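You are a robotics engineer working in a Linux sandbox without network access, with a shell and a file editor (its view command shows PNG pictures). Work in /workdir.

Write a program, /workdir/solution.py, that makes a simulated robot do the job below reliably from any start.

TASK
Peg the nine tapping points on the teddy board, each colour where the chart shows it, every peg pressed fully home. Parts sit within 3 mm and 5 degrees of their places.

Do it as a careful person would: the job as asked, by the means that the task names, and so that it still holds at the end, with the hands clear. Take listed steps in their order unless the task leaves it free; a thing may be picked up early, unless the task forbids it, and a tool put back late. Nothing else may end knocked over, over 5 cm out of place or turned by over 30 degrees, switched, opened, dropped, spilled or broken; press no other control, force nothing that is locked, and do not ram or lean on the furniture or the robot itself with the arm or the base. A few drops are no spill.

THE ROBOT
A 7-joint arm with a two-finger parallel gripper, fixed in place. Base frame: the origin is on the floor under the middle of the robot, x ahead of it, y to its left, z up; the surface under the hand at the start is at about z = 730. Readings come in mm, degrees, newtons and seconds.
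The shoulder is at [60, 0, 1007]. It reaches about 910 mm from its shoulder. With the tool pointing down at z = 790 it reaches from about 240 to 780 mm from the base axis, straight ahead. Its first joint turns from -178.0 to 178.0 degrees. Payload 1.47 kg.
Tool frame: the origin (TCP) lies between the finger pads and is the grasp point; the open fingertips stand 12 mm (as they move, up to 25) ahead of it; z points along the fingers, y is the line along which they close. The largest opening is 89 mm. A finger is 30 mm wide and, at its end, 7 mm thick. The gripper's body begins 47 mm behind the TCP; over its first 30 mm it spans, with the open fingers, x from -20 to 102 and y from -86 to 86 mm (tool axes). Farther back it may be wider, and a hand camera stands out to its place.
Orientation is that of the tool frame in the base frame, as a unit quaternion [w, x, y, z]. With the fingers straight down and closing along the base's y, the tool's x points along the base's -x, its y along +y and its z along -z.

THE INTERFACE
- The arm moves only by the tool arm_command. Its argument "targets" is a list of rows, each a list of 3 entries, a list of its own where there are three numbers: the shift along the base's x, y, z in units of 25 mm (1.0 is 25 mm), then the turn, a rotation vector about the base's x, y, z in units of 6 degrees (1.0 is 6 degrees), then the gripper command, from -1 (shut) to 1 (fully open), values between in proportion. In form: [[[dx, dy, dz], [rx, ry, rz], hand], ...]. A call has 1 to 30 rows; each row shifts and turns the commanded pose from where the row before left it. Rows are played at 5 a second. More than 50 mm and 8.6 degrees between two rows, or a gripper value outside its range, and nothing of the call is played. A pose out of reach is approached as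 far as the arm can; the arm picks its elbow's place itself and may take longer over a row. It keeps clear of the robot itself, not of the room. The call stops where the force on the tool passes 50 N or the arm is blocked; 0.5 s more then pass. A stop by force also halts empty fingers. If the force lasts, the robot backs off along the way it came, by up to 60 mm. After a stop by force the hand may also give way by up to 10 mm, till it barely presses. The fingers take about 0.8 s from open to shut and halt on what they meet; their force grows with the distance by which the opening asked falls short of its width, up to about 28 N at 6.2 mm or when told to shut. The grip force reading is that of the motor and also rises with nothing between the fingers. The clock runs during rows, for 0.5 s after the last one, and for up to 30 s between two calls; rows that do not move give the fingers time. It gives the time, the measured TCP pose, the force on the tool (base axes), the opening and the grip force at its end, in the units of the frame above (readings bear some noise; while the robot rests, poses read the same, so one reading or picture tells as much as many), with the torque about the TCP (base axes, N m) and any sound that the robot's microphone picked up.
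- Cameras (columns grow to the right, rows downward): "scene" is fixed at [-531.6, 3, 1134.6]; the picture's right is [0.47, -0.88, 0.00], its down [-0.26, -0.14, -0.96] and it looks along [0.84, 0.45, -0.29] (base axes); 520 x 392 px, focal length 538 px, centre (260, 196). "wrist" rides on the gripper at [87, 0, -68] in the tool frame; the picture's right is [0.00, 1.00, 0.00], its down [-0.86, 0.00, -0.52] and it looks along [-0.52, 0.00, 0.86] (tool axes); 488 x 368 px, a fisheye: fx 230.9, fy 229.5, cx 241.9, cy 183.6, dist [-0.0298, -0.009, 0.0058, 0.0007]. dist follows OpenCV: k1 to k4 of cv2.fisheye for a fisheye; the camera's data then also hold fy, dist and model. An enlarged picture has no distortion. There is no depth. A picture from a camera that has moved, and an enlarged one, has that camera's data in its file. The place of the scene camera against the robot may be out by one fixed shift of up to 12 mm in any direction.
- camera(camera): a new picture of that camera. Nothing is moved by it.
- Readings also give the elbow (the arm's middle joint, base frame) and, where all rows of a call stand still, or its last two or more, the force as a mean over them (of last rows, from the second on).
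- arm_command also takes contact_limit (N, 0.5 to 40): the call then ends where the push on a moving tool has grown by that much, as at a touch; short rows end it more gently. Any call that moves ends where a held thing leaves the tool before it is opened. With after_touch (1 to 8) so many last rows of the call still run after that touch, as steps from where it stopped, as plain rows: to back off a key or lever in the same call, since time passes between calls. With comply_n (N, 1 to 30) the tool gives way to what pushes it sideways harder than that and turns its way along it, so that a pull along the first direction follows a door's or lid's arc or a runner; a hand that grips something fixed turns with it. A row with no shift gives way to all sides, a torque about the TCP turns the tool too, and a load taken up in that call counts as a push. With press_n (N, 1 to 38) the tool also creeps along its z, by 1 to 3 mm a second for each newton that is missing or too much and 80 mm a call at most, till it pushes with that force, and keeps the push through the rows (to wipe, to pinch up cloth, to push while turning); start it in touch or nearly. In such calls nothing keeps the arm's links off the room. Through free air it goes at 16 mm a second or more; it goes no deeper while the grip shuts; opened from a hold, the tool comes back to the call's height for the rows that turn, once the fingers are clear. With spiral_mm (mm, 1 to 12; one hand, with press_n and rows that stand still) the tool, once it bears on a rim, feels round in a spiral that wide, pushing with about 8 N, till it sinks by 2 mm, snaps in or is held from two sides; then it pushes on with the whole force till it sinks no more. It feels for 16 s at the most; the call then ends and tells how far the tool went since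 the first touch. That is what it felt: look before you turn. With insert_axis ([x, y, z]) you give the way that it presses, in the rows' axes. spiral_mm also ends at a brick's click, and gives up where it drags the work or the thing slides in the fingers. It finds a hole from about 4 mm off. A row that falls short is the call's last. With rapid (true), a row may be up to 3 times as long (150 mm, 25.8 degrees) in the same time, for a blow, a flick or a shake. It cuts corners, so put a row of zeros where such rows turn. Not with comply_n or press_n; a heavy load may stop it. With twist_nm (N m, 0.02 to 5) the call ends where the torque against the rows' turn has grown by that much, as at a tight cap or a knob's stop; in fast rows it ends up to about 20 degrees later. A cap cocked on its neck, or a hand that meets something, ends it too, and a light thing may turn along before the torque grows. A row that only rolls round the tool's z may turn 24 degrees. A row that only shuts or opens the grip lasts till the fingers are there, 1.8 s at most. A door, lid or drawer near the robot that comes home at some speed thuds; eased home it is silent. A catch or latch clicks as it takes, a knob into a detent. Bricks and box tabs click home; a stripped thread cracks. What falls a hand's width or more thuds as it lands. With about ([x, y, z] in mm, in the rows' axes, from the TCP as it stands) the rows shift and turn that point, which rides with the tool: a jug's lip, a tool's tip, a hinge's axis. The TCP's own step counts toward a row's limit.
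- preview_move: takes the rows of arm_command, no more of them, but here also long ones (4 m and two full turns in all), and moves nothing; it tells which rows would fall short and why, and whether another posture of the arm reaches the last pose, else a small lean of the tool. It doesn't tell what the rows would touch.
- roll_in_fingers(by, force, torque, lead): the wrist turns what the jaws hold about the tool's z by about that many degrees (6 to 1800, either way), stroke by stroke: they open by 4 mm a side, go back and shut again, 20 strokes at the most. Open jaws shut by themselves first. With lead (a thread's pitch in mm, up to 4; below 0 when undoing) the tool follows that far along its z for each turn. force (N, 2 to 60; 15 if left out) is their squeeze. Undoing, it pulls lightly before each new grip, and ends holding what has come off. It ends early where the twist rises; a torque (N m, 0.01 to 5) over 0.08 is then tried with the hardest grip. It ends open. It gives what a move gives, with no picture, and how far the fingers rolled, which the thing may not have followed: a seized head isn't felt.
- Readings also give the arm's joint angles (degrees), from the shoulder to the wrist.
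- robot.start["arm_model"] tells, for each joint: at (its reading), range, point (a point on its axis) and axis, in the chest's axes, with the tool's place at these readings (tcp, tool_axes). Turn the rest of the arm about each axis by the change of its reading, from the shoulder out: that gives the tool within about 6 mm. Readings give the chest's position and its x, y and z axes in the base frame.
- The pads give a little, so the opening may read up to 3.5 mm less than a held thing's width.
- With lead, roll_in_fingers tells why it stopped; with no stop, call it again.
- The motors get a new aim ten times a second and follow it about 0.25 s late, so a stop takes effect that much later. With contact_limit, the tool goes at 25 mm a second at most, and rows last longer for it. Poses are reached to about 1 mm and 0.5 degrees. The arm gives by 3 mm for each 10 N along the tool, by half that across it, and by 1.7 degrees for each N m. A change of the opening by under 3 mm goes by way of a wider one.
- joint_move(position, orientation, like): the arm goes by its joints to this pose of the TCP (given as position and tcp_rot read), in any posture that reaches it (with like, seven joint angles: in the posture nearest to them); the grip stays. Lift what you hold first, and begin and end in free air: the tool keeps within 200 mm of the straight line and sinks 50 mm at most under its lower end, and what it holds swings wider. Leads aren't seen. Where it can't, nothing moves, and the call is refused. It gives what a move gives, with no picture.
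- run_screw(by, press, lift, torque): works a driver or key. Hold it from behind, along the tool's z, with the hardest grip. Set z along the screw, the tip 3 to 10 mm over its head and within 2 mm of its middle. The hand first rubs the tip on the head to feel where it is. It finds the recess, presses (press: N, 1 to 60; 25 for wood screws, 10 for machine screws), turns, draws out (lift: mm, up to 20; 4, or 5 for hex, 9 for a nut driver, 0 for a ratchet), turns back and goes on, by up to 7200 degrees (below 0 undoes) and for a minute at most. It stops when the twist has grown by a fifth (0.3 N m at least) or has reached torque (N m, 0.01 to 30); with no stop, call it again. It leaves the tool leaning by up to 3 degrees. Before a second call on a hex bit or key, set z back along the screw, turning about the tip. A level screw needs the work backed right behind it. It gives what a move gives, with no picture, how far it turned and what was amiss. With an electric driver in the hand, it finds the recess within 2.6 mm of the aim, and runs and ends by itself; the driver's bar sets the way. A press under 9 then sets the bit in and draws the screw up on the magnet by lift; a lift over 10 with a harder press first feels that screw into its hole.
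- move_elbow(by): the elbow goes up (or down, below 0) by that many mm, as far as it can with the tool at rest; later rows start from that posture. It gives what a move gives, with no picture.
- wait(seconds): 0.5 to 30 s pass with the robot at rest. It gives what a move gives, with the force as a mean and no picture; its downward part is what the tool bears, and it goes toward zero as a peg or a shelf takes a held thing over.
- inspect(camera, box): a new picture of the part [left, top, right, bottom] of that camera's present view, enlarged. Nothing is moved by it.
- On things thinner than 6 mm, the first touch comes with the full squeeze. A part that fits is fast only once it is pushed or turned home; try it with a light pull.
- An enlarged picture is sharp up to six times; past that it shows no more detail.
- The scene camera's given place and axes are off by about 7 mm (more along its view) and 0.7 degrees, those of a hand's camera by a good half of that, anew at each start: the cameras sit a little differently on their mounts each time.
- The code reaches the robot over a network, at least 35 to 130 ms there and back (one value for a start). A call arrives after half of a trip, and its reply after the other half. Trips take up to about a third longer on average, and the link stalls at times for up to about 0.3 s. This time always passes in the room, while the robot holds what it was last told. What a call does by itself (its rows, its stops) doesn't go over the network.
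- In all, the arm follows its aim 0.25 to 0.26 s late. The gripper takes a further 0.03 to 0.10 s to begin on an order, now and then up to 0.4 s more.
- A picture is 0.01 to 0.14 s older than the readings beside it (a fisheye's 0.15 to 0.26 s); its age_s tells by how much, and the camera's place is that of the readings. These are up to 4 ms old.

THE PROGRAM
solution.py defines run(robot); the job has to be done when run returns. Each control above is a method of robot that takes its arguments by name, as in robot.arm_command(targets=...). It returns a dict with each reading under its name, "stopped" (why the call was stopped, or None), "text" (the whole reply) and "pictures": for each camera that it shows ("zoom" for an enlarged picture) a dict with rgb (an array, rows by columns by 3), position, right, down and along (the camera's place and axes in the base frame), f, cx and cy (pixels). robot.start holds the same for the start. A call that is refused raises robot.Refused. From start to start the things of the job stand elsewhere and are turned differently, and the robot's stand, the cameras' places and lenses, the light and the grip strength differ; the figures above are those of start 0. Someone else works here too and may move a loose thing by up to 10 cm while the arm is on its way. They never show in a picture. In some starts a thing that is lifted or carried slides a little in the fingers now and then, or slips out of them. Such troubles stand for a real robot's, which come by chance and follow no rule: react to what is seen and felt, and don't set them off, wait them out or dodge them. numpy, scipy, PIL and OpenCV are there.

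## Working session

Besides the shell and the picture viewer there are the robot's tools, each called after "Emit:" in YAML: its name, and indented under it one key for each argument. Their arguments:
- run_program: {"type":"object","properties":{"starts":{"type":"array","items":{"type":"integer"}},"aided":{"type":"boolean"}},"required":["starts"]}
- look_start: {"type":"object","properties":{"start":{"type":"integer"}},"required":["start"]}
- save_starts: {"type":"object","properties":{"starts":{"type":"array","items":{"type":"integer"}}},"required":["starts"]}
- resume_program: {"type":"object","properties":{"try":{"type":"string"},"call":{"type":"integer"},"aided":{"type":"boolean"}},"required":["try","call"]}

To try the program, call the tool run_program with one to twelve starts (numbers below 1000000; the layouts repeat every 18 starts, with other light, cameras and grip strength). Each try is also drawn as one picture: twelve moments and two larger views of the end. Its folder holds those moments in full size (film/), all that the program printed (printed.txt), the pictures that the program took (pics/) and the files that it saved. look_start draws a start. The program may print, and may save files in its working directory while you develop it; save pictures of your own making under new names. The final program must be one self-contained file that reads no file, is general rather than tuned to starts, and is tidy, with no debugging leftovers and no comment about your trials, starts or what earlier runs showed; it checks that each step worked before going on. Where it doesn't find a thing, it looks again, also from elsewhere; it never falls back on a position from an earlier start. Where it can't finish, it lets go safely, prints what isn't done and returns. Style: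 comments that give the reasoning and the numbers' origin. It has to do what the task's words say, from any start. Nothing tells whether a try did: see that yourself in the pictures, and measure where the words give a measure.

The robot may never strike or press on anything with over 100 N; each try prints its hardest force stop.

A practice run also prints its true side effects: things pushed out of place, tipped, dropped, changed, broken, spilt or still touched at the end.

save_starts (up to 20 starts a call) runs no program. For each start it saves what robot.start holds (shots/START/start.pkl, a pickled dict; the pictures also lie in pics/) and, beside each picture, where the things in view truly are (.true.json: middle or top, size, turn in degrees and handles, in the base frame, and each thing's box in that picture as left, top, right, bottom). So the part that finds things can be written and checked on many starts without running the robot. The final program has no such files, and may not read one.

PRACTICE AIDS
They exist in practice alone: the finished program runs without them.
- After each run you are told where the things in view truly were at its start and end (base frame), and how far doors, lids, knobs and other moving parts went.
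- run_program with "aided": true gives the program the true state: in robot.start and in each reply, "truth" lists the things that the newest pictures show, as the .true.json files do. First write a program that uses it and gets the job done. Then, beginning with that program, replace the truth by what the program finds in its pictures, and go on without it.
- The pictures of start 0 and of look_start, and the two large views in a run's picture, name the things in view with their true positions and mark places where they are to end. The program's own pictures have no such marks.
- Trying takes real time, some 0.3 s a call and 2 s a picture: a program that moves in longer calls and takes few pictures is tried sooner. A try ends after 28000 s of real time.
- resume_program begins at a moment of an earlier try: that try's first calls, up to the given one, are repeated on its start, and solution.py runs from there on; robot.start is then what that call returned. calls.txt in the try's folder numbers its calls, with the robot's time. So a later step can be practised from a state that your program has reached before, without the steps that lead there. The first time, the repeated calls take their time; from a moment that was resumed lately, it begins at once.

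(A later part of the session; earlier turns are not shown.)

View /workdir/dev/t.png

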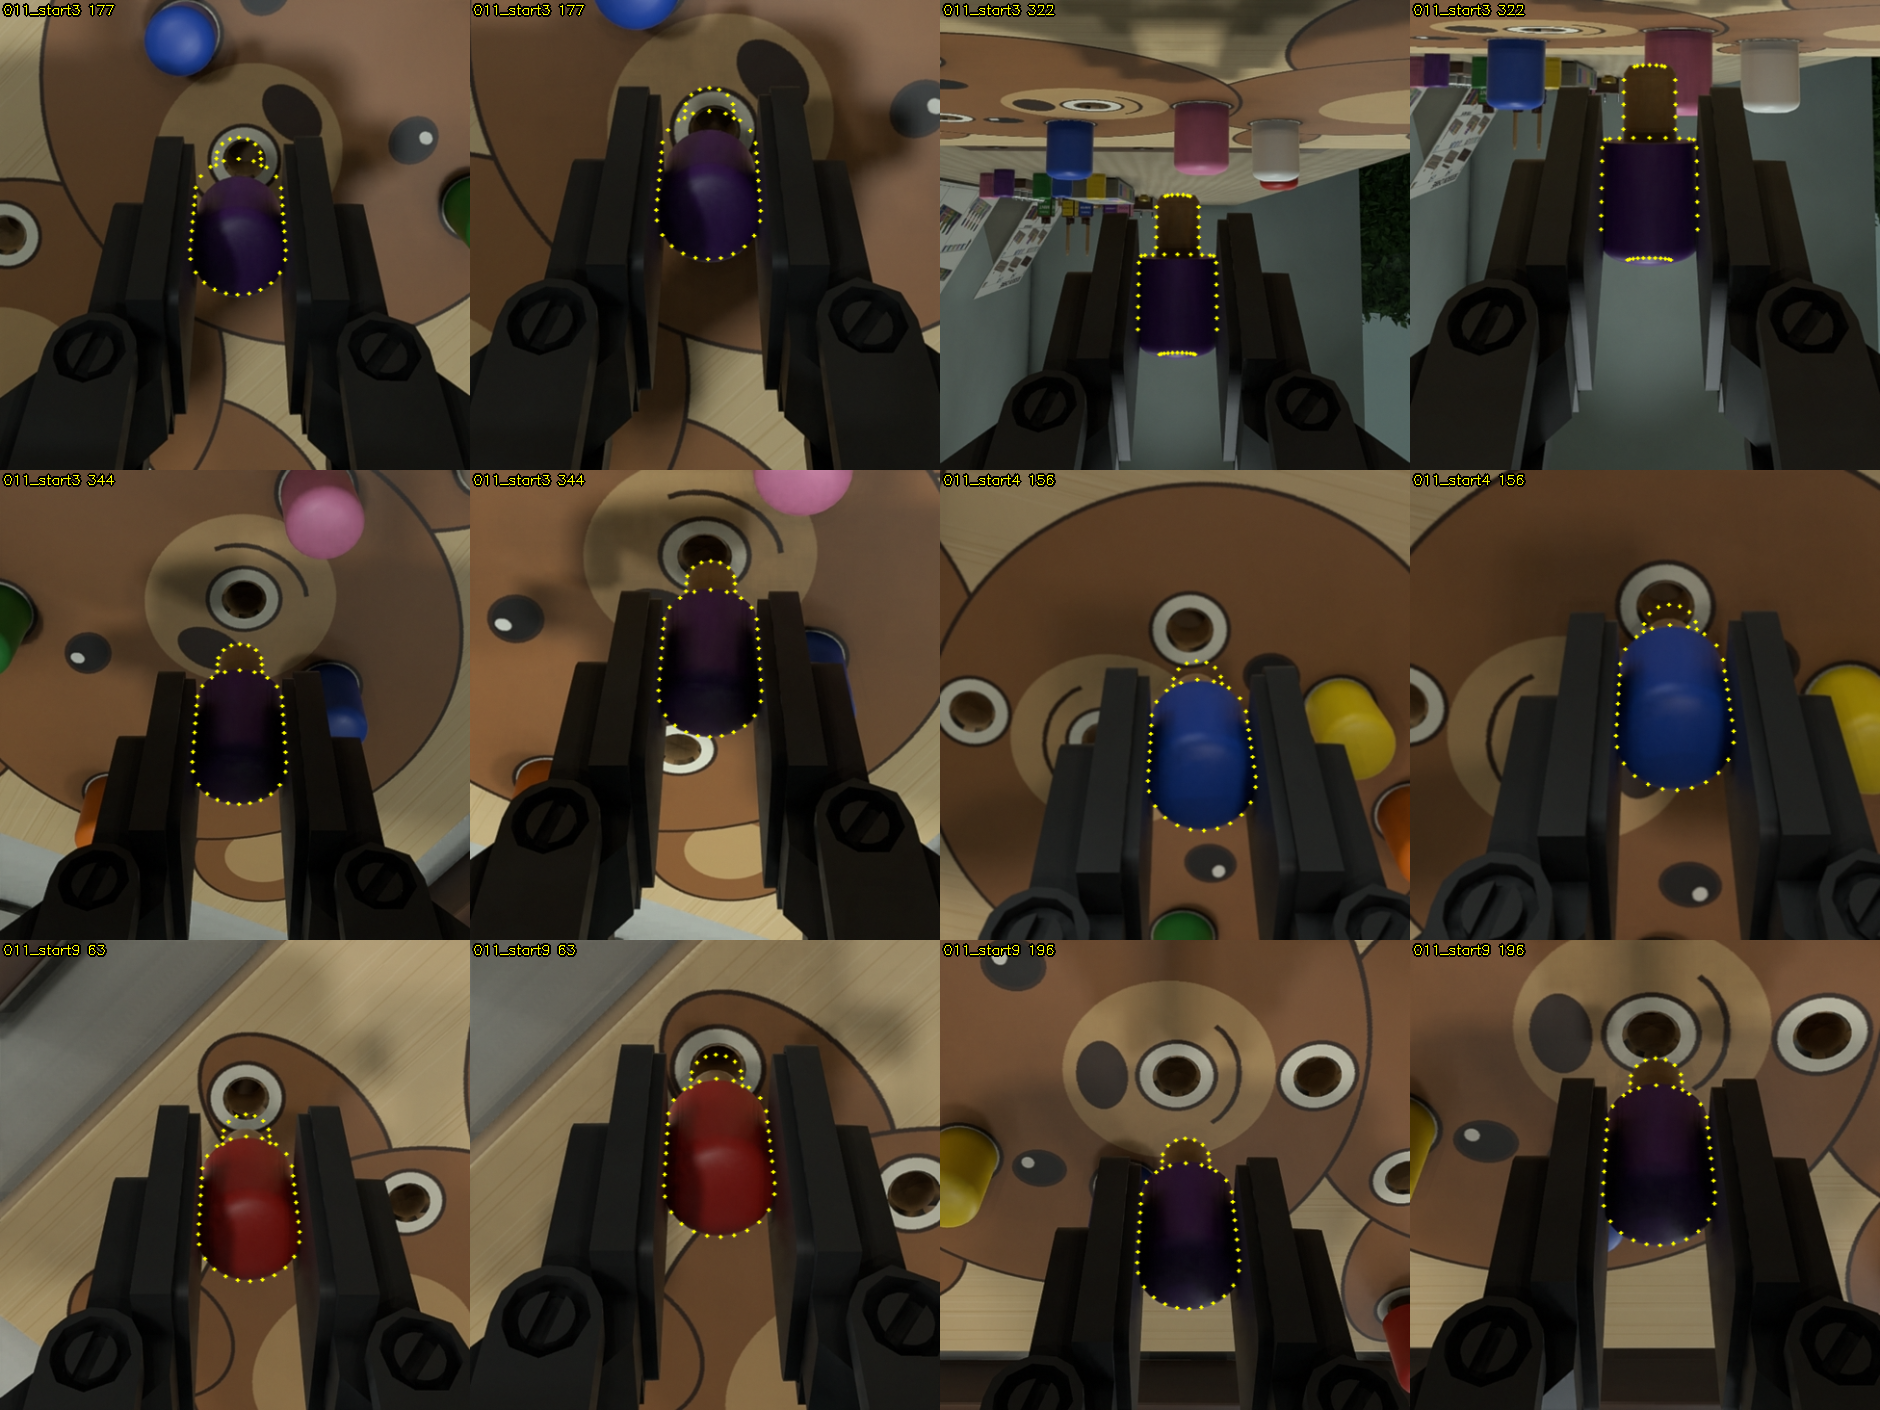

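```bash
cd /workdir; wc -l dev/src/*.py dev/spy.py; cat dev/build.sh; cat dev/src/00_head.py dev/src/10_arm.py dev/src/20_space.py
```

```text
  118 dev/src/00_head.py
  160 dev/src/10_arm.py
  196 dev/src/20_space.py
   90 dev/src/30_camera.py
  122 dev/src/40_board.py
  105 dev/src/45_chart.py
  183 dev/src/50_pegs.py
  154 dev/src/60_plan.py
  447 dev/src/70_job.py
   65 dev/spy.py
 1640 total
#!/bin/bash
cd /workdir; if [ "$1" = final ]; then cat dev/src/*.py > solution.py; else cat dev/src/*.py dev/spy.py > solution.py; fi; python3 -m pyflakes solution.py 2>/dev/null; python3 -c "compile(open('solution.py').read(),'s','exec')"; wc -l solution.py
"""Peg the nine tapping points of the teddy board as the chart shows them.

The hand camera is calibrated on the board's white rings, the chart is read,
and each peg is found, measured, gripped by its head and pressed in till it
snaps.  Grips and paths are picked by a search against a model of the hand
and of what stands on the table.  Units: mm, degrees, newtons; base frame.
"""
from collections import namedtuple

import cv2
import numpy as np
from scipy.optimize import least_squares, linear_sum_assignment, minimize
from scipy.spatial.transform import Rotation

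# ----------------------------------------------------------------- the things
# Sizes as measured in rectified pictures.  Board axes: origin in the middle of
# its top, y toward the bear's head, z up.
TABLE_Z = 730.0                     # from the task; refined by the calibration
BOARD = np.array([220.0, 300.0, 27.0])
STRIP = np.array([44.0, 230.0, 20.0])
POINTS = {
    "top of the head": (0, 112), "eyebrow": (-25, 83), "side of the eye": (57, 62),
    "under the eye": (-37, 39), "under the nose": (0, 25), "chin": (0, -11),
    "collarbone": (-33, -40), "side of the paw": (-87, -50), "under the arm": (47, -74)}
HEAD_R, HEAD_L, STEM_R, STEM_L = 9.0, 22.0, 5.0, 14.0
DOME = 5.0                          # radius of the rounded edge at the head's top
TIP = HEAD_L / 2 + STEM_L           # from the middle of the head to the stem's end
CHART = np.array([420.0, 100.0, 297.0])     # an A3 sheet, and room for the prop behind it
CHART_LEAN = 30.0

X, Y, UP = np.eye(3)
FINGERS_DOWN = np.diag([-1.0, 1.0, -1.0])

# A peg is the middle of its head and the unit axis from there to its stem.
Peg = namedtuple("Peg", "head axis")
Box = namedtuple("Box", "middle axes half corner", defaults=[0.0])    # corner: radius in plan


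class Trouble(Exception):
    """A step did not work; the caller looks again and tries anew."""


# ------------------------------------------------------------------- geometry
def norm(v):
    return np.sqrt(dot(v, v))


def unit(v):
    v = np.asarray(v, float)
    return v / np.maximum(norm(v), 1e-9)[..., None]


def dot(a, b):
    return np.einsum("...i,...i", a, b)


def angle(a, b):
    """Angle between unit vectors."""
    return np.degrees(np.arccos(np.clip(dot(a, b), -1, 1)))


def rotation(vector):
    """Rotation matrices from rotation vectors in degrees."""
    return Rotation.from_rotvec(np.array(vector, float), degrees=True).as_matrix()


def turn(axis, degrees):
    return rotation(np.multiply.outer(degrees, axis))


def turn_between(start, end):
    """Rotation vector, in base axes, from one orientation to another."""
    return Rotation.from_matrix(end @ np.swapaxes(start, -1, -2)).as_rotvec(degrees=True)


def apply(matrices, vectors):
    return (matrices @ np.asarray(vectors, float)[..., None])[..., 0]


def across(axis):
    """Two unit vectors square to an axis and to each other, the first level."""
    first = unit(np.cross(UP, axis) + 1e-7 * np.cross(X, axis))
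    return first, np.cross(axis, first)


def grid(*ranges):
    """All combinations of the given values, one array for each range."""
    return [a.ravel() for a in np.meshgrid(*[np.asarray(r, float) for r in ranges], indexing="ij")]


def orientation(lean, spin):
    """Tool orientation: fingers down, spun about the vertical, then leant."""
    return rotation(lean) @ turn(UP, spin) @ FINGERS_DOWN


def lean_and_spin(tool):
    lean = unit(np.cross(-UP, tool[:, 2])) * angle(-UP, tool[:, 2])
    level = rotation(-lean) @ tool @ FINGERS_DOWN
    return lean, np.degrees(np.arctan2(level[1, 0], level[0, 0]))


def climb(score, start, spread, rounds=9, count=160):
    """Random search that narrows down on the best of its tries.  score(x, part)
    rates rows of parameters; `part` falls from 1 to 0 as the search narrows."""
    random = np.random.default_rng(0)
    best = np.array(start, float)
    for part in np.linspace(1, 0, rounds):
        tries = best + random.normal(size=(count, len(best))) * spread * 0.07 ** (1 - part)
        tries[0] = best
        best = tries[np.argsort(-score(tries, part))[:6]].mean(0)
    return score(best[None], 0)[0], best


def beyond(value, low, high):
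    """How far a value lies outside a range."""
    return np.maximum(0, np.maximum(low - value, value - high))


# -------------------------------------------------------------------- the arm
FULL_GAP = 89.0
ROW_MM, ROW_DEG = 45.0, 8.2         # a little under the limits of a row


class Arm:
    """Moves the robot, and tells in closed form which poses it can take."""

    def __init__(self, robot):
        self.robot, self.reading = robot, robot.start
        self.grip = 2 * self.gap / FULL_GAP - 1
        self.snapped = False
        model = robot.start["arm_model"]
        point, axis = np.array(model["point"]), unit(model["axis"])
        self.shoulder = (np.array(robot.start["chest position"])
                         + point[1] @ np.array(robot.start["chest axes"]))
        upper, fore = point[3] - point[1], point[4] - point[3]
        hand = np.array(model["tcp"]) - point[4]
        self.upper, self.fore = norm(upper), norm(fore)
        # Both long links stand at an angle to their roll axes.
        self.upper_kink, self.fore_kink = angle(unit(upper), axis[2]), angle(unit(fore), axis[4])
        self.hand_along, self.hand_aside = hand @ axis[6], norm(np.cross(hand, axis[6]))

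    @property
    def place(self):
        return np.array(self.reading["position"], float)

    @property
    def tool(self):
        w, x, y, z = self.reading["tcp_rot"]
        return Rotation.from_quat([x, y, z, w]).as_matrix()

    @property
    def gap(self):
        return self.reading["finger_gap"]

    @property
    def force(self):
        return np.array(self.reading.get("mean force", self.reading["contact_force"]), float)

    def joints(self, places, tools):
        """Joint angles with the elbow straight up (third joint at zero).

        The wrist lies beside the tool's axis, on the side that the forearm
        comes from, so wrist and forearm are found in turns.  A pose out of
        reach comes out with the elbow fully stretched.
        """
        z = tools[:, :, 2]
        behind = places - self.hand_along * z - self.shoulder
        forearm = unit(behind * [1, 1, 0])
        for _ in range(8):
            aside = unit(forearm - dot(forearm, z)[:, None] * z)
            wrist = behind - self.hand_aside * aside
            span, out = norm(wrist), unit(wrist * [1, 1, 0])
            bend = np.arccos(np.clip((span ** 2 - self.upper ** 2 - self.fore ** 2)
                                     / (2 * self.upper * self.fore), -1, 1))
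            rise = np.arctan2(self.fore * np.sin(bend), self.upper + self.fore * np.cos(bend))
            q2 = angle(unit(wrist), UP) - np.degrees(rise) - self.upper_kink
            q4 = np.degrees(bend) + self.upper_kink + self.fore_kink
            pitch = np.radians(q2 + q4)[:, None]
            forearm = out * np.sin(pitch) + UP * np.cos(pitch)

        def about(axis, a, b):
            return np.degrees(np.arctan2(dot(np.cross(a, b), axis), dot(a, b)))

        return np.stack([about(UP, X, out), q2, 0 * q2, q4,
                         about(forearm, np.cross(UP, out), np.cross(forearm, z)),
                         angle(forearm, z), about(z, aside, tools[:, :, 0])], 1)

    def strain(self, places, tools):
        """Cost of the postures: 0 at ease, infinite near a joint's end, a
        stretched elbow (23 degrees) or a straight wrist."""
        q1, q2, _, q4, q5, q6, q7 = self.joints(places, tools).T
        cost = ((beyond(q4, 62, 155) / 14) ** 2 + (beyond(q6, 35, 130) / 16) ** 2
                + (beyond(q5, -50, 50) / 45) ** 2 + (beyond(q7, -100, 100) / 45) ** 2)
        unfit = (beyond(q1, -165, 165) + beyond(q2, -100, 105) + beyond(q4, 38, 174)
                 + beyond(q5, -115, 115) + beyond(q6, 14, 160) + beyond(q7, -158, 158))
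        return np.where(unfit > 0, np.inf, cost)

    def sweep(self, start, end):
        """Poses a row apart from one pose to another.  The spin goes the way
        round that never points the camera at the shoulder, for there the last
        joint has its end."""
        leans, spins = [], []
        for place, tool in (start, end):
            lean, spin = lean_and_spin(tool)
            away = place - self.shoulder
            heading = np.degrees(np.arctan2(away[1], away[0]))
            leans.append(lean)
            spins.append(heading - (heading - spin) % 360)
        turning = abs(spins[1] - spins[0]) + norm(leans[1] - leans[0])
        rows = int(max(norm(end[0] - start[0]) / ROW_MM, turning / ROW_DEG)) + 1
        part = np.arange(1, rows + 1) / rows
        return (start[0] + np.outer(part, end[0] - start[0]),
                orientation(leans[0] + np.outer(part, leans[1] - leans[0]),
                            spins[0] + part * (spins[1] - spins[0])))

    def play(self, shifts, turns, rest=1, **options):
        """Plays rows, then some of rest; tells whether all of them ran."""
        rows = [[[float(v) for v in s / 25], [float(v) for v in t / 6], self.grip]
                for s, t in zip(shifts, turns)] + [[[0, 0, 0], [0, 0, 0], self.grip]] * rest
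        for first in range(0, len(rows), 30):
            self.reading = self.robot.arm_command(targets=rows[first:first + 30], **options)
            self.snapped |= "snap" in self.reading["text"]
            if self.reading["stopped"]:
                return False
        return True

    def follow(self, places, tools, **options):
        return self.play(np.diff(np.vstack([self.place, places]), axis=0),
                         turn_between(np.concatenate([[self.tool], tools[:-1]]), tools), **options)

    def shift(self, by, turning=np.zeros(3), step=20.0, **options):
        rows = int(max(norm(by) / step, norm(turning) / ROW_DEG)) + 1
        return self.play([by / rows] * rows, [turning / rows] * rows, **options)

    def move(self, place, tool, **options):
        return self.shift(place - self.place, turn_between(self.tool, tool), **options)

    def settle(self, place, tool):
        """Friction leaves a pose up to 1 mm off; small steps take most of it out."""
        for _ in range(3):
            if norm(place - self.place) < 0.8 and norm(turn_between(self.tool, tool)) < 0.8:
                break
            self.shift(0.6 * (place - self.place), 0.6 * turn_between(self.tool, tool))

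    def press(self, force, **options):
        """Creeps straight down till the tool pushes with that force."""
        self.play([], [], rest=6, press_n=force, insert_axis=[0, 0, -1], **options)

    def ease(self):
        """Gives way to a push from the side.  Holding a peg, the arm yields
        about 0.3 mm for each newton."""
        for _ in range(2):
            side = self.force * [1, 1, 0]
            if norm(side) > 1.6:
                self.shift(0.3 * side, rest=3)

    def aim_fingers(self, gap):
        """Sets the opening for the rows that follow."""
        self.grip = float(np.clip(2 * gap / FULL_GAP - 1, -1, 1))

    def set_fingers(self, gap):
        self.aim_fingers(gap)
        self.play([], [], rest=3)

    def raise_elbow(self):
        """In free air: goes back to the posture that the plans assume, where
        the robot has drifted from it or began in another."""
        wanted = self.joints(self.place[None], self.tool[None])[0]
        if np.abs(wanted - self.reading["joint angles"]).max() < 40:
            return
        x, y, z, w = (float(v) for v in Rotation.from_matrix(self.tool).as_quat())
        try:
            self.reading = self.robot.joint_move(
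                position=self.place.tolist(), orientation=[w, x, y, z], like=wanted.tolist())
        except self.robot.Refused:
            pass                    # the present posture still works, if less well


# ------------------------------------------------------------ room to move in
FINGER_END, FINGER_HALF = 25.0, 15.0    # the nearly shut fingers, in tool axes
HAND_CAMERA = np.array([87.0, 0.0, -68.0])


def hand_shape(gap):
    """The hand as balls (x, y, z, radius) in tool axes, after the task's
    figures and pictures of it from the front and the side.  The pads, which
    work closest to other things, are points along their edges."""
    inner = gap / 2
    half = [(x, inner + y, FINGER_END, 0) for x in np.linspace(-13.5, 13.5, 10) for y in (0, 7)]
    half += [(x, inner + y, z, 0) for x in (-FINGER_HALF, FINGER_HALF) for y in (0, 7)
             for z in (23.5, 20.5, 17, 13, 9, 4, -2, -8, -14)]
    half += [(x, inner + 11, z, 0) for x in (-8, 0, 8) for z in (15, 7, -2, -12)]
    half += [(x, inner + 7, z, 7) for x in (-9, 9) for z in (-22, -33)]     # knuckle
    half += [(0, inner + 24, -39, 12), (0, inner + 43, -50, 10)]            # linkage
    half += [(x, y, -59, 14) for x in (-10, 15) for y in (13, 39)]          # body
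    half += [(0, 22, -90, 34), (0, 18, -125, 39)]
    half += [(-52, y, z, 5) for y in (5, 15) for z in (-89, -103, -117)]    # box at its back
    half += [(x, 7, z, 9) for x, z in ((84, -82), (96, -75), (104, -88), (91, -95))]  # camera
    half = np.array(half, float)
    # The camera's bracket, the flange, and the wrist in whichever way it points.
    middle = [(65, 0, -108, 12), (0, 0, -170, 55), (0, 0, -247, 120)]
    return np.vstack([half, half * [1, -1, 1, 1], middle])


def peg_shape(peg):
    """A peg as balls."""
    return np.array([[*(peg.head + s * peg.axis), r] for s, r in
                     ((-2, HEAD_R), (2, HEAD_R), (14, STEM_R), (TIP - STEM_R, STEM_R))])


def corner_distance(a, b):
    """Distance from a corner, given those from its two sides; below 0 inside."""
    return np.hypot(np.maximum(a, 0), np.maximum(b, 0)) + np.minimum(np.maximum(a, b), 0)


def box_distance(points, box):
    x, y, z = np.moveaxis(np.abs((points - box.middle) @ box.axes) - box.half, -1, 0)
    return corner_distance(corner_distance(x + box.corner, y + box.corner) - box.corner, z)


def peg_distance(points, peg):
    offset = points - peg.head
    lengthwise = offset @ peg.axis
    radial = np.sqrt(np.maximum(dot(offset, offset) - lengthwise ** 2, 0))
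    return np.minimum(corner_distance(np.abs(lengthwise) - HEAD_L / 2, radial - HEAD_R),
                      corner_distance(np.abs(lengthwise - TIP + STEM_L / 2) - STEM_L / 2, radial - STEM_R))


class Table:
    """What is known to stand on the table."""

    def __init__(self, origin, yaw):
        self.set_board(origin, yaw)
        self.white = None           # the colour of the board's rings in the hand camera
        self.chart = None           # Box
        self.clutter = []           # Boxes: the strips and other low things
        self.pegs = {}              # colour: Peg, loose or in the board

    def set_board(self, origin, yaw):
        self.origin, self.yaw, self.axes = np.array(origin, float), yaw, turn(UP, yaw)
        self.z = self.origin[2] - BOARD[2]
        self.board = Box(self.at(0, 0, -BOARD[2] / 2), self.axes, BOARD / 2)

    def at(self, x, y, z=0.0):
        """Base coordinates of board coordinates."""
        return self.origin + np.stack(np.broadcast_arrays(x, y, z), -1) @ self.axes.T

    def on_board(self, points):
        """Board coordinates of base coordinates."""
        return (points - self.origin) @ self.axes

    def boxes(self):
        # The charts of this table and its wall begin some way behind the board.
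        # Till the chart is found, that limit is drawn at the board's very edge.
        limit = 170 if self.chart is None else 360
        back = Box(self.at(0, limit + 500), self.axes, np.array([2000, 500, 2000]))
        return [self.board, back] + self.clutter + ([self.chart] if self.chart else [])

    def distance(self, points):
        """From points to the nearest thing other than a peg."""
        return np.min([box_distance(points, box) for box in self.boxes()], 0)

    def clearance(self, places, tools, shape, without=(), far=40.0):
        """Least distance, up to `far`, from a shape at each pose to anything."""
        points = (places[:, None] + shape[:, :3] @ np.swapaxes(tools, 1, 2)).reshape(-1, 3)
        radius = np.tile(shape[:, 3], len(places))
        foot = points[:, 2] - radius
        room = np.minimum(foot - self.z, far)
        for box in self.boxes():
            near = np.flatnonzero(foot < box.middle[2] + np.abs(box.axes[2]) @ box.half + far)
            room[near] = np.minimum(room[near], box_distance(points[near], box) - radius[near])
        low = np.flatnonzero(foot < self.origin[2] + HEAD_L + STEM_L + far)
        for colour, peg in self.pegs.items():
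            if colour not in without:
                near = low[norm(points[low] - peg.head) < far + TIP + radius[low]]
                room[near] = np.minimum(room[near], peg_distance(points[near], peg) - radius[near])
        return room.reshape(len(places), -1).min(1)

    def hidden(self, eyes, target, without=()):
        """For each eye, whether something stands between it and a point."""
        ways = unit(eyes - target)
        probe = np.array([[0, 0, s, 0] for s in (12, 20, 30, 42, 56, 80, 120)], float)
        tools = np.stack([*across(ways), ways], -1)
        return self.clearance(np.tile(target, (len(eyes), 1)), tools, probe, without) < 4


def find_path(arm, table, goal, shape, without=()):
    """Rows from the present pose to a goal: straight if that is clear, else
    higher up, else by way of the open space over the board's near half."""
    start = (arm.place, arm.tool)
    ends = table.clearance(np.array([start[0], goal[0]]), np.array([start[1], goal[1]]), shape, without)
    wanted = min(14.0, ends.min() - 1)
    routes = []
    for rise in (0, 25, 60, 120):
        first, last = (start[0] + rise * UP, start[1]), (goal[0] + rise * UP, goal[1])
        routes.append([first, last])
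        for x, y in ((0, -40), (-130, -90), (130, -90), (0, -170)):
            between = table.at(x, y)
            between[2] = max(first[0][2], last[0][2])
            routes.append([first, (between, start[1]), (between, goal[1]), last])
            halfway = arm.sweep(first, last)[1]
            routes.append([first, (between, halfway[len(halfway) // 2]), last])
    best = None
    for route in routes:
        stops = [start] + route + [goal]
        legs = [arm.sweep(a, b) for a, b in zip(stops, stops[1:])
                if norm(a[0] - b[0]) + norm(a[1] - b[1]).sum() > 1e-6] or [arm.sweep(start, goal)]
        places, tools = (np.concatenate(part) for part in zip(*legs))
        # Rows lie up to 45 mm apart, so two more poses between them are checked.
        before = np.vstack([start[0], places[:-1]])
        room = min(table.clearance(places + part * (before - places), tools, shape, without).min()
                   for part in (0, 1 / 3, 2 / 3))
        # The robot may start in a pose that the plans would avoid: such rows
        # count only once it has left them.
        unfit = np.isinf(arm.strain(places, tools))
        if np.isinf(arm.strain(start[0][None], start[1][None])[0]):
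            unfit &= np.cumsum(~unfit) > 0
        fault = max(0, wanted - room) + 2 * unfit.sum()
        if room > min(3.0, wanted) and (best is None or fault < best[0]):
            best = (fault, places, tools)
            if fault == 0:
                break
    if best is None:
        raise Trouble("no clear path")
    return best[1:]


def travel(arm, table, place, tool, held=None, without=()):
    """Takes the hand, and the peg that it may hold (in tool axes), to a pose."""
    shape = hand_shape(max(arm.gap, (arm.grip + 1) * FULL_GAP / 2))
    if held is not None:
        shape = np.vstack([shape, peg_shape(held)])
    for _ in range(2):
        if not arm.follow(*find_path(arm, table, (place, tool), shape, without), rest=2):
            raise Trouble("stopped on the way: " + str(arm.reading["stopped"]))
        if norm(arm.place - place) < 5 and norm(turn_between(arm.tool, tool)) < 3:
            return
        if table.clearance(arm.place[None], arm.tool[None], shape, without)[0] > 30:
            arm.raise_elbow()
    raise Trouble("the arm fell short of its pose")


def find_view(arm, table, target, distance, prefer, without=(), spread=0.0):
    """A pose from which the hand camera sees a point from that distance.

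    prefer(rays, tools) gives the cost of looking along each ray.  The part of
    the picture that the fingers leave free reaches from 36 degrees behind the
    tool's z to 13 before it; `spread` degrees of it are kept round the point.
    """
    size, heading = grid((15, 30, 45), range(0, 360, 45))
    leans = np.vstack([np.zeros(3), size[:, None] * turn(UP, heading)[:, :, 0]])
    bearings = np.unique(np.clip([-26, -12, 2], min(-12, spread - 36), max(-12, 13 - spread)))
    lean, spin, bearing = grid(range(len(leans)), range(0, 360, 15), bearings)
    tools = orientation(leans[lean.astype(int)], spin)
    rays = apply(tools, turn(Y, bearing)[:, :, 2])
    places = target - distance * rays - apply(tools, HAND_CAMERA)
    cost = (arm.strain(places, tools) + prefer(rays, tools)
            + norm(turn_between(arm.tool, tools)) / 90 + norm(places - arm.place) / 400)
    order = np.argsort(cost)[:np.isfinite(cost).sum()]
    for first in range(0, len(order), 100):
        some = order[first:first + 100]
        good = table.clearance(places[some], tools[some], hand_shape(30)) > 18
        if target[2] < table.origin[2] + HEAD_L + STEM_L:      # nothing hides a high point
            good &= ~table.hidden(target - distance * rays[some], target, without)
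        if good.any():
            return places[some[good][0]], tools[some[good][0]]
    raise Trouble("no pose to look from")


def along(ray, slack=12.0):
    """A preference for views along a ray."""
    return lambda rays, tools: (angle(rays, unit(ray)) / slack) ** 2
```

```bash
cd /workdir; cat dev/src/30_camera.py dev/src/40_board.py dev/src/45_chart.py
```

```text
# ------------------------------------------------------------------- pictures
class View:
    """A picture and its camera.  `mount` corrects the camera's given place
    and axes: a shift and a rotation vector, both in its own axes."""

    def __init__(self, picture, mount=np.zeros(6)):
        self.picture, self.rgb = picture, picture["rgb"].astype(np.float32)
        self.size = np.array(self.rgb.shape[1::-1])
        self.focal = np.array([picture["f"], picture.get("fy", picture["f"])])
        # OpenCV counts from the middle of the first pixel, the robot from its corner.
        self.centre = np.array([picture["cx"], picture["cy"]]) - 0.5
        self.set_mount(mount)

    def set_mount(self, mount):
        given = np.stack([unit(self.picture[k]) for k in ("right", "down", "along")], 1)
        self.eye = np.array(self.picture["position"]) + given @ mount[:3]
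        self.axes = given @ rotation(mount[3:])

    def pixels(self, points):
        local = (points - self.eye) @ self.axes
        if self.picture.get("model") == "fisheye":
            off = np.arctan2(norm(local[..., :2]), local[..., 2])
            bent = off * np.polyval([*self.picture["dist"][::-1], 1], np.minimum(off, 1.3) ** 2)
            flat = unit(local[..., :2]) * bent[..., None]
        else:
            flat = local[..., :2] / np.maximum(local[..., 2:], 1e-3)
        return self.centre + self.focal * flat

    def covers(self, pixels, margin=0):
        return ((pixels >= margin) & (pixels <= self.size - 1 - margin)).all(-1)

    def sample(self, pixels, image=None):
        """Colours at an array of pixels with two leading axes."""
        return cv2.remap(self.rgb if image is None else image,
                         np.clip(pixels, -9, 9999).astype(np.float32), None,
                         cv2.INTER_LINEAR, borderMode=cv2.BORDER_REPLICATE)

    def box(self, points):
        """The square of the picture that holds these points."""
        pixels = self.pixels(points)
        low, high = np.clip(pixels.min(0), 0, self.size), np.clip(pixels.max(0), 0, self.size)
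        half = np.clip((high - low).max() / 2, 30, self.size.min() / 2)
        middle = np.clip((low + high) / 2, half, self.size - half)
        return [float(v) for v in (*(middle - half), *(middle + half))]


class Eyes:
    """Takes the hand camera's pictures."""

    def __init__(self, robot, arm):
        self.robot, self.arm, self.mount = robot, arm, np.zeros(6)
        # The start picture, carried along with the tool, tells where a point
        # will appear, which spares a whole picture before each enlarged one.
        self.guide = View(robot.start["pictures"]["wrist"])
        self.guide_pose = (arm.place, arm.tool)

    def whole(self, camera="wrist"):
        picture = self.robot.camera(camera=camera)["pictures"][camera]
        return View(picture, self.mount if camera == "wrist" else np.zeros(6))

    def enlarged(self, middle, radius):
        """An enlarged picture of a ball."""
        local = (middle - self.arm.place) @ self.arm.tool
        rim = local + radius * np.vstack([(a, -a) for a in across(unit(local - HAND_CAMERA))])
        box = self.guide.box(self.guide_pose[0] + rim @ self.guide_pose[1].T)
        return View(self.robot.inspect(camera="wrist", box=box)["pictures"]["zoom"], self.mount)


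# Colours against the white of the board's rings, scaled to their largest part.
HUES = {"red": (1, .32, .31), "orange": (1, .53, .23), "yellow": (1, .88, .21),
        "green": (.44, 1, .53), "blue": (.27, .43, 1), "purple": (.65, .39, 1),
        "pink": (1, .60, .84), "white": (.93, .95, 1), "black": (.89, .92, 1)}
WOODS = {"stem": (1, .70, .45), "strip": (1, .70, .60)}
DARK = 0.36                         # black is darker than this part of white


def likeness(rgb, colour, pale):
    """From 0 to 1, how well white-balanced pixels suit a peg's colour or a
    wood.  Gloss pales a colour; `pale` is the part of it that has to be left."""
    value = np.maximum(np.maximum(rgb[..., 0], rgb[..., 1]), rgb[..., 2]) + 1e-3
    tint, pure = rgb / value[..., None] - 1, np.float32({**HUES, **WOODS}[colour]) - 1
    off = tint - np.clip(tint @ pure / (pure @ pure), pale, 1.3)[..., None] * pure
    # Grain weighs more in the dark, and black mirrors the colour of what is near it.
    slack = 0.07 + 0.05 / value if colour == "black" else 0.11 + 0.015 / value
    like = 1 / (1 + (dot(off, off) / slack ** 2) ** 2)
    if colour == "black":
        return like / (1 + (value * pale ** 0.3 / DARK) ** 8)
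    return like / (1 + ((0.27 if colour == "white" else 0.09) / value) ** 6)


# ------------------------------------------------------- the board, the chart
# The printed bear as ellipses (x, y, half width, half height) in board axes.
BEAR_FUR = ((0, 52, 77, 75), (0, -72, 62, 67), (-61, 116, 26, 26), (61, 116, 26, 26),
            (-72, -46, 33, 19), (72, -46, 33, 19), (-54, -123, 27, 22), (54, -123, 27, 22))
BEAR_LIGHT = ((0, -86, 31, 36), (0, 28, 26, 27), (-61, 116, 14, 14), (61, 116, 14, 14),
              (-56, -123, 14, 11), (56, -123, 14, 11))
RING_R = 9.5                        # the white ring round each hole
HOLE_R = 5.7


def tones(rgb):
    """Brightness, redness and yellowness as logarithms, so that the light only
    adds to them.  Redness sets the fur off best and is weighted most."""
    red, green, blue = np.moveaxis(np.log(rgb + 12), -1, 0)
    return np.stack([(red + green + blue) / 10, 5 * (red - green), (green - blue) / 2], -1).astype(np.float32)


def bear(x, y):
    """The tones of the bear's picture at these board coordinates."""
    def within(ellipses):
        return np.any([np.hypot((x - a) / w, (y - b) / h) < 1 for a, b, w, h in ellipses], 0)

    rgb = np.full(x.shape + (3,), 160, np.float32)
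    rgb[(np.abs(x) < BOARD[0] / 2) & (np.abs(y) < BOARD[1] / 2)] = (195, 160, 110)
    rgb[within(BEAR_FUR)] = (140, 90, 58)
    rgb[within(BEAR_LIGHT)] = (180, 140, 90)
    return tones(rgb)


def plane(origin, u, v, us, vs):
    """A grid of points on a plane: columns along u, rows along v."""
    return origin + np.multiply.outer(us, u)[None] + np.multiply.outer(vs, v)[:, None]


def flat_tones(view, points):
    """The picture laid onto a grid of points; what it doesn't show is blank."""
    pixels = view.pixels(points)
    flat, seen = tones(view.sample(pixels)), view.covers(pixels)
    flat[~seen] = flat[seen].mean(0) if seen.any() else 0
    return flat


def best_match(image, template):
    """The highest correlation of a template, and the (column, row) of its middle."""
    _, score, _, corner = cv2.minMaxLoc(cv2.matchTemplate(image, template, cv2.TM_CCOEFF_NORMED))
    return score, np.array(corner) + (np.array(template.shape[1::-1]) - 1) / 2


def match_board(view, around, reach, step, yaws):
    """(score, origin, yaw) of the best match for the board within reach of a point."""
    ticks = np.arange(-reach - 170, reach + 171, step)
    template = bear(*np.meshgrid(np.arange(-120, 121, step), np.arange(-160, 161, step)))
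    found = []
    for yaw in yaws:
        axes = turn(UP, yaw)
        score, cell = best_match(flat_tones(view, plane(around, *axes.T[:2], ticks, ticks)), template)
        found.append((score, around + axes[:, :2] @ (ticks[0] + step * cell), yaw))
    return max(found, key=lambda f: f[0])


def spot_board(view, around, reach):
    _, origin, yaw = match_board(view, around, reach, 8, range(0, 360, 9))
    return match_board(view, origin, 24, 2, yaw + np.arange(-8, 9, 2))


def find_ring(view, guess, reach):
    """The point of the board's plane, near a guess, where a view shows an open
    hole in its white ring; None if it shows none."""
    step = 0.25
    ticks = np.arange(-reach - 12, reach + 12.01, step)
    pixels = view.pixels(plane(guess, X, Y, ticks, ticks))
    if not view.covers(pixels[len(ticks) // 2, len(ticks) // 2], 12):
        return None
    # White stands out from brown and tan best in blue.
    flat = np.log(view.sample(pixels)[..., 2] + 12)
    radius = np.hypot(*np.meshgrid(*[np.arange(-12, 12.01, step)] * 2))
    ring = cv2.GaussianBlur(((radius > HOLE_R) & (radius < RING_R)).astype(np.float32), (0, 0), 2)
    score, cell = best_match(flat, ring)
    if score < 0.6:
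        return None
    # The ring's outer edge is the more exact one: the hole's wall blurs the inner.
    middle = guess + np.append(ticks[0] + step * cell, 0)
    ways, radii = turn(UP, np.arange(0, 360, 10))[:, :, 0], np.arange(RING_R - 1.5, RING_R + 1.5, 0.1)
    blue = view.sample(view.pixels(middle + ways[:, None] * radii[:, None]))[..., 2]
    fall = np.maximum(-np.diff(blue, axis=1), 0) ** 3 + 1e-9
    edge = fall @ (radii[1:] + radii[:-1]) / 2 / fall.sum(1)
    fit = least_squares(lambda c: ways[:, :2] @ c[:2] + c[2] - edge, [0, 0, RING_R],
                        loss="cauchy", f_scale=0.15)
    return middle + np.append(fit.x[:2], 0)


def calibrate(views, table, mount):
    """Fits the board's pose and the hand camera's mount to the rings in views
    from different sides.  Gives the mount; the board is set in the table."""
    spots = np.array(list(POINTS.values()))
    seen = []
    for view in views:
        guide, rings = table, table.at(*spots.T)
        if view.covers(view.pixels(rings)).all():
            guide = Table(*match_board(view, table.origin, 30, 2, table.yaw + np.arange(-4, 5, 2))[1:])
        for spot in spots[angle(unit(view.eye - rings), UP) < 50]:
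            ring = find_ring(view, guide.at(*spot), 6)
            if ring is not None:
                seen.append((view, spot, view.pixels(ring)))
    if len(seen) < 15:
        raise Trouble("the board's rings were not seen")

    def misfit(x):
        table.set_board(x[:3], x[3])
        for view in views:
            view.set_mount(x[4:])
        # In mm at the board; the mount is held weakly to the task's 4 mm and 0.4 degrees.
        off = [(view.pixels(table.at(*spot)) - pixel) / view.focal * norm(table.origin - view.eye)
               for view, spot, pixel in seen]
        return np.concatenate(off + [0.15 * x[4:] / [4, 4, 4, 0.4, 0.4, 0.4]])

    fit = least_squares(misfit, [*table.origin, table.yaw, *mount], loss="soft_l1", f_scale=0.3)
    if np.median(np.abs(misfit(fit.x))) > 0.5:
        raise Trouble("the board's rings do not fit its pattern")
    return fit.x[4:]


def ring_white(views, table):
    """The colour that white has in this light, from the board's rings."""
    rings = table.at(*np.array(list(POINTS.values())).T)[:, None] + 7.6 * turn(UP, np.arange(0, 360, 30))[:, :, 0]
    return np.median([view.sample(view.pixels(rings)) for view in views], (0, 1, 2))


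def read_chart(view, table):
    """Finds the chart by its picture of the board; gives its Box and, for each
    colour, the name of the point that has a dot of it."""
    def panel(poses):
        axes = turn(UP, table.yaw + poses[:, 2]) @ turn(X, -CHART_LEAN)
        return table.at(poses[:, 0], poses[:, 1], -BOARD[2]), axes

    def printed(poses, x, y):
        # The picture has 0.92 of the board's size and lies on the sheet's left half.
        foot, axes = panel(poses)
        return foot[:, None] + np.stack([0.92 * x - 99, 0 * x, 0.92 * y + 157.5], 1) @ np.swapaxes(axes, 1, 2)

    spots = np.array(list(POINTS.values()), float)
    x, y = grid(np.arange(-116, 117, 8), np.arange(-156, 157, 8))
    bare = np.hypot(x[:, None] - spots[:, 0], y[:, None] - spots[:, 1]).min(1) > 17
    x, y = x[bare], y[bare]
    template = unit((bear(x, y) - bear(x, y).mean(0)).ravel())
    picture = tones(cv2.GaussianBlur(view.rgb, (0, 0), 2))

    def score(poses, _=None):
        shown = view.sample(view.pixels(printed(poses, x, y)), picture)
        return unit((shown - shown.mean(1, keepdims=True)).reshape(len(poses), -1)) @ template

    poses = np.stack(grid(range(-160, 241, 16), range(170, 341, 14), (-14, 0, 14)), 1)
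    start = poses[np.argmax(np.concatenate([score(part) for part in np.array_split(poses, 8)]))]
    match, pose = climb(score, start, np.array([10, 10, 6]), rounds=12, count=80)
    x, y = grid((-4, 0, 4), (-4, 0, 4))
    pixels = view.pixels(np.concatenate([printed(pose[None], a + x, b + y) for a, b in spots]))
    if match < 0.8 or not view.covers(pixels).all():
        raise Trouble("the chart was not seen")
    # The sheet leans out of the light, so its brightest dots set the level.
    dots = np.median(view.sample(pixels), 1) / table.white
    dots /= np.sort(dots.max(1))[-2]
    like = np.array([likeness(dots, colour, 0.8) for colour in HUES])
    colours, places = linear_sum_assignment(-np.log(like + 1e-6))
    if like[colours, places].min() < 0.05:
        raise Trouble("the chart's colours were not made out")
    foot, axes = panel(pose[None])
    return (Box(foot[0] + axes[0] @ (CHART * [0, 0.5, 0.5]), axes[0], CHART / 2),
            {list(HUES)[c]: list(POINTS)[p] for c, p in zip(colours, places)})


def find_strips(views, table):
    """Boxes for the brown strips, one on each side of the board, from the step
    between brown and grey along their outlines."""
    browns = [np.float32(likeness(cv2.GaussianBlur(view.rgb, (0, 0), 1) / table.white, "strip", 0.6))
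              for view in views]
    outward = np.repeat([X, -X, Y, -Y], (9, 9, 3, 3), 0)
    lengthwise = np.concatenate([np.linspace(-0.9, 0.9, n) for n in (9, 9, 3, 3)])
    rim = (outward + lengthwise[:, None] * np.cross(UP, outward)) * STRIP / 2

    def score(poses, part):
        axes = np.swapaxes(turn(UP, table.yaw + poses[:, 2]), 1, 2)
        feet, ways = table.at(poses[:, :1], poses[:, 1:2], -BOARD[2]) + rim @ axes, outward @ axes
        steps = seen = 0
        for view, brown in zip(views, browns):
            # A side that faces the eye ends at its foot, any other at its top.
            edge = feet + (dot(ways, view.eye - feet) < 0)[..., None] * STRIP[2] * UP
            inner, outer = (view.pixels(edge + way * (1.2 + 8 * part) * ways) for way in (-1, 1))
            covered = view.covers(inner) & view.covers(outer)
            steps += covered * (view.sample(inner, brown) - view.sample(outer, brown))
            seen += covered
        return (steps / np.maximum(seen, 1)).mean(1)

    strips = []
    for side in (-1, 1):
        poses = np.stack(grid(side * np.arange(135, 270, 10), range(-120, 141, 16), range(-24, 25, 8)), 1)
        match, pose = climb(score, poses[np.argmax(score(poses, 1))], np.array([5, 9, 4]))
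        if match > 0.2:
            strips.append(Box(table.at(*pose[:2], STRIP[2] / 2 - BOARD[2]), turn(UP, table.yaw + pose[2]), STRIP / 2))
    return strips


def find_clutter(views, table):
    """Boxes round the other things, which are brightly coloured, wider than a
    peg and no higher than a strip: where every view shows colour at that height."""
    step, ticks = 2.0, np.arange(-440, 441, 2.0)
    points = plane(table.at(0, 0, STRIP[2] - BOARD[2] - 4), X, Y, ticks, ticks)
    coloured, seen = np.zeros((2, *points.shape[:2]))
    for view in views:
        pixels = view.pixels(points)
        rgb = view.sample(pixels) / table.white
        coloured += view.covers(pixels) & (rgb.min(-1) + 0.03 < 0.72 * rgb.max(-1))
        seen += view.covers(pixels)
    mask = ((coloured > 0.7 * seen) & (table.distance(points) > 10)).astype(np.uint8)
    for action, size in ((cv2.MORPH_OPEN, 2), (cv2.MORPH_CLOSE, 5)):    # specks go, lettering fills
        mask = cv2.morphologyEx(mask, action, np.ones((size, size), np.uint8))
    boxes = []
    for contour in cv2.findContours(mask, cv2.RETR_EXTERNAL, cv2.CHAIN_APPROX_SIMPLE)[0]:
        middle, size, yaw = cv2.minAreaRect(contour)
        size, area = step * np.array(size), step ** 2 * cv2.contourArea(contour)
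        if 36 < size.min() < 100 and area > 0.6 * size.prod():
            # What the corners lack tells their radius.  Rims are duller: 3 mm more.
            corner = min(np.sqrt(max(size.prod() - area, 0) / (4 - np.pi)), size.min() / 2)
            place = np.append(points[0, 0, :2] + step * np.array(middle), table.z + STRIP[2] / 2)
            boxes.append(Box(place, turn(UP, yaw), np.append(size / 2 + 3, STRIP[2] / 2), corner + 3))
    return boxes
```

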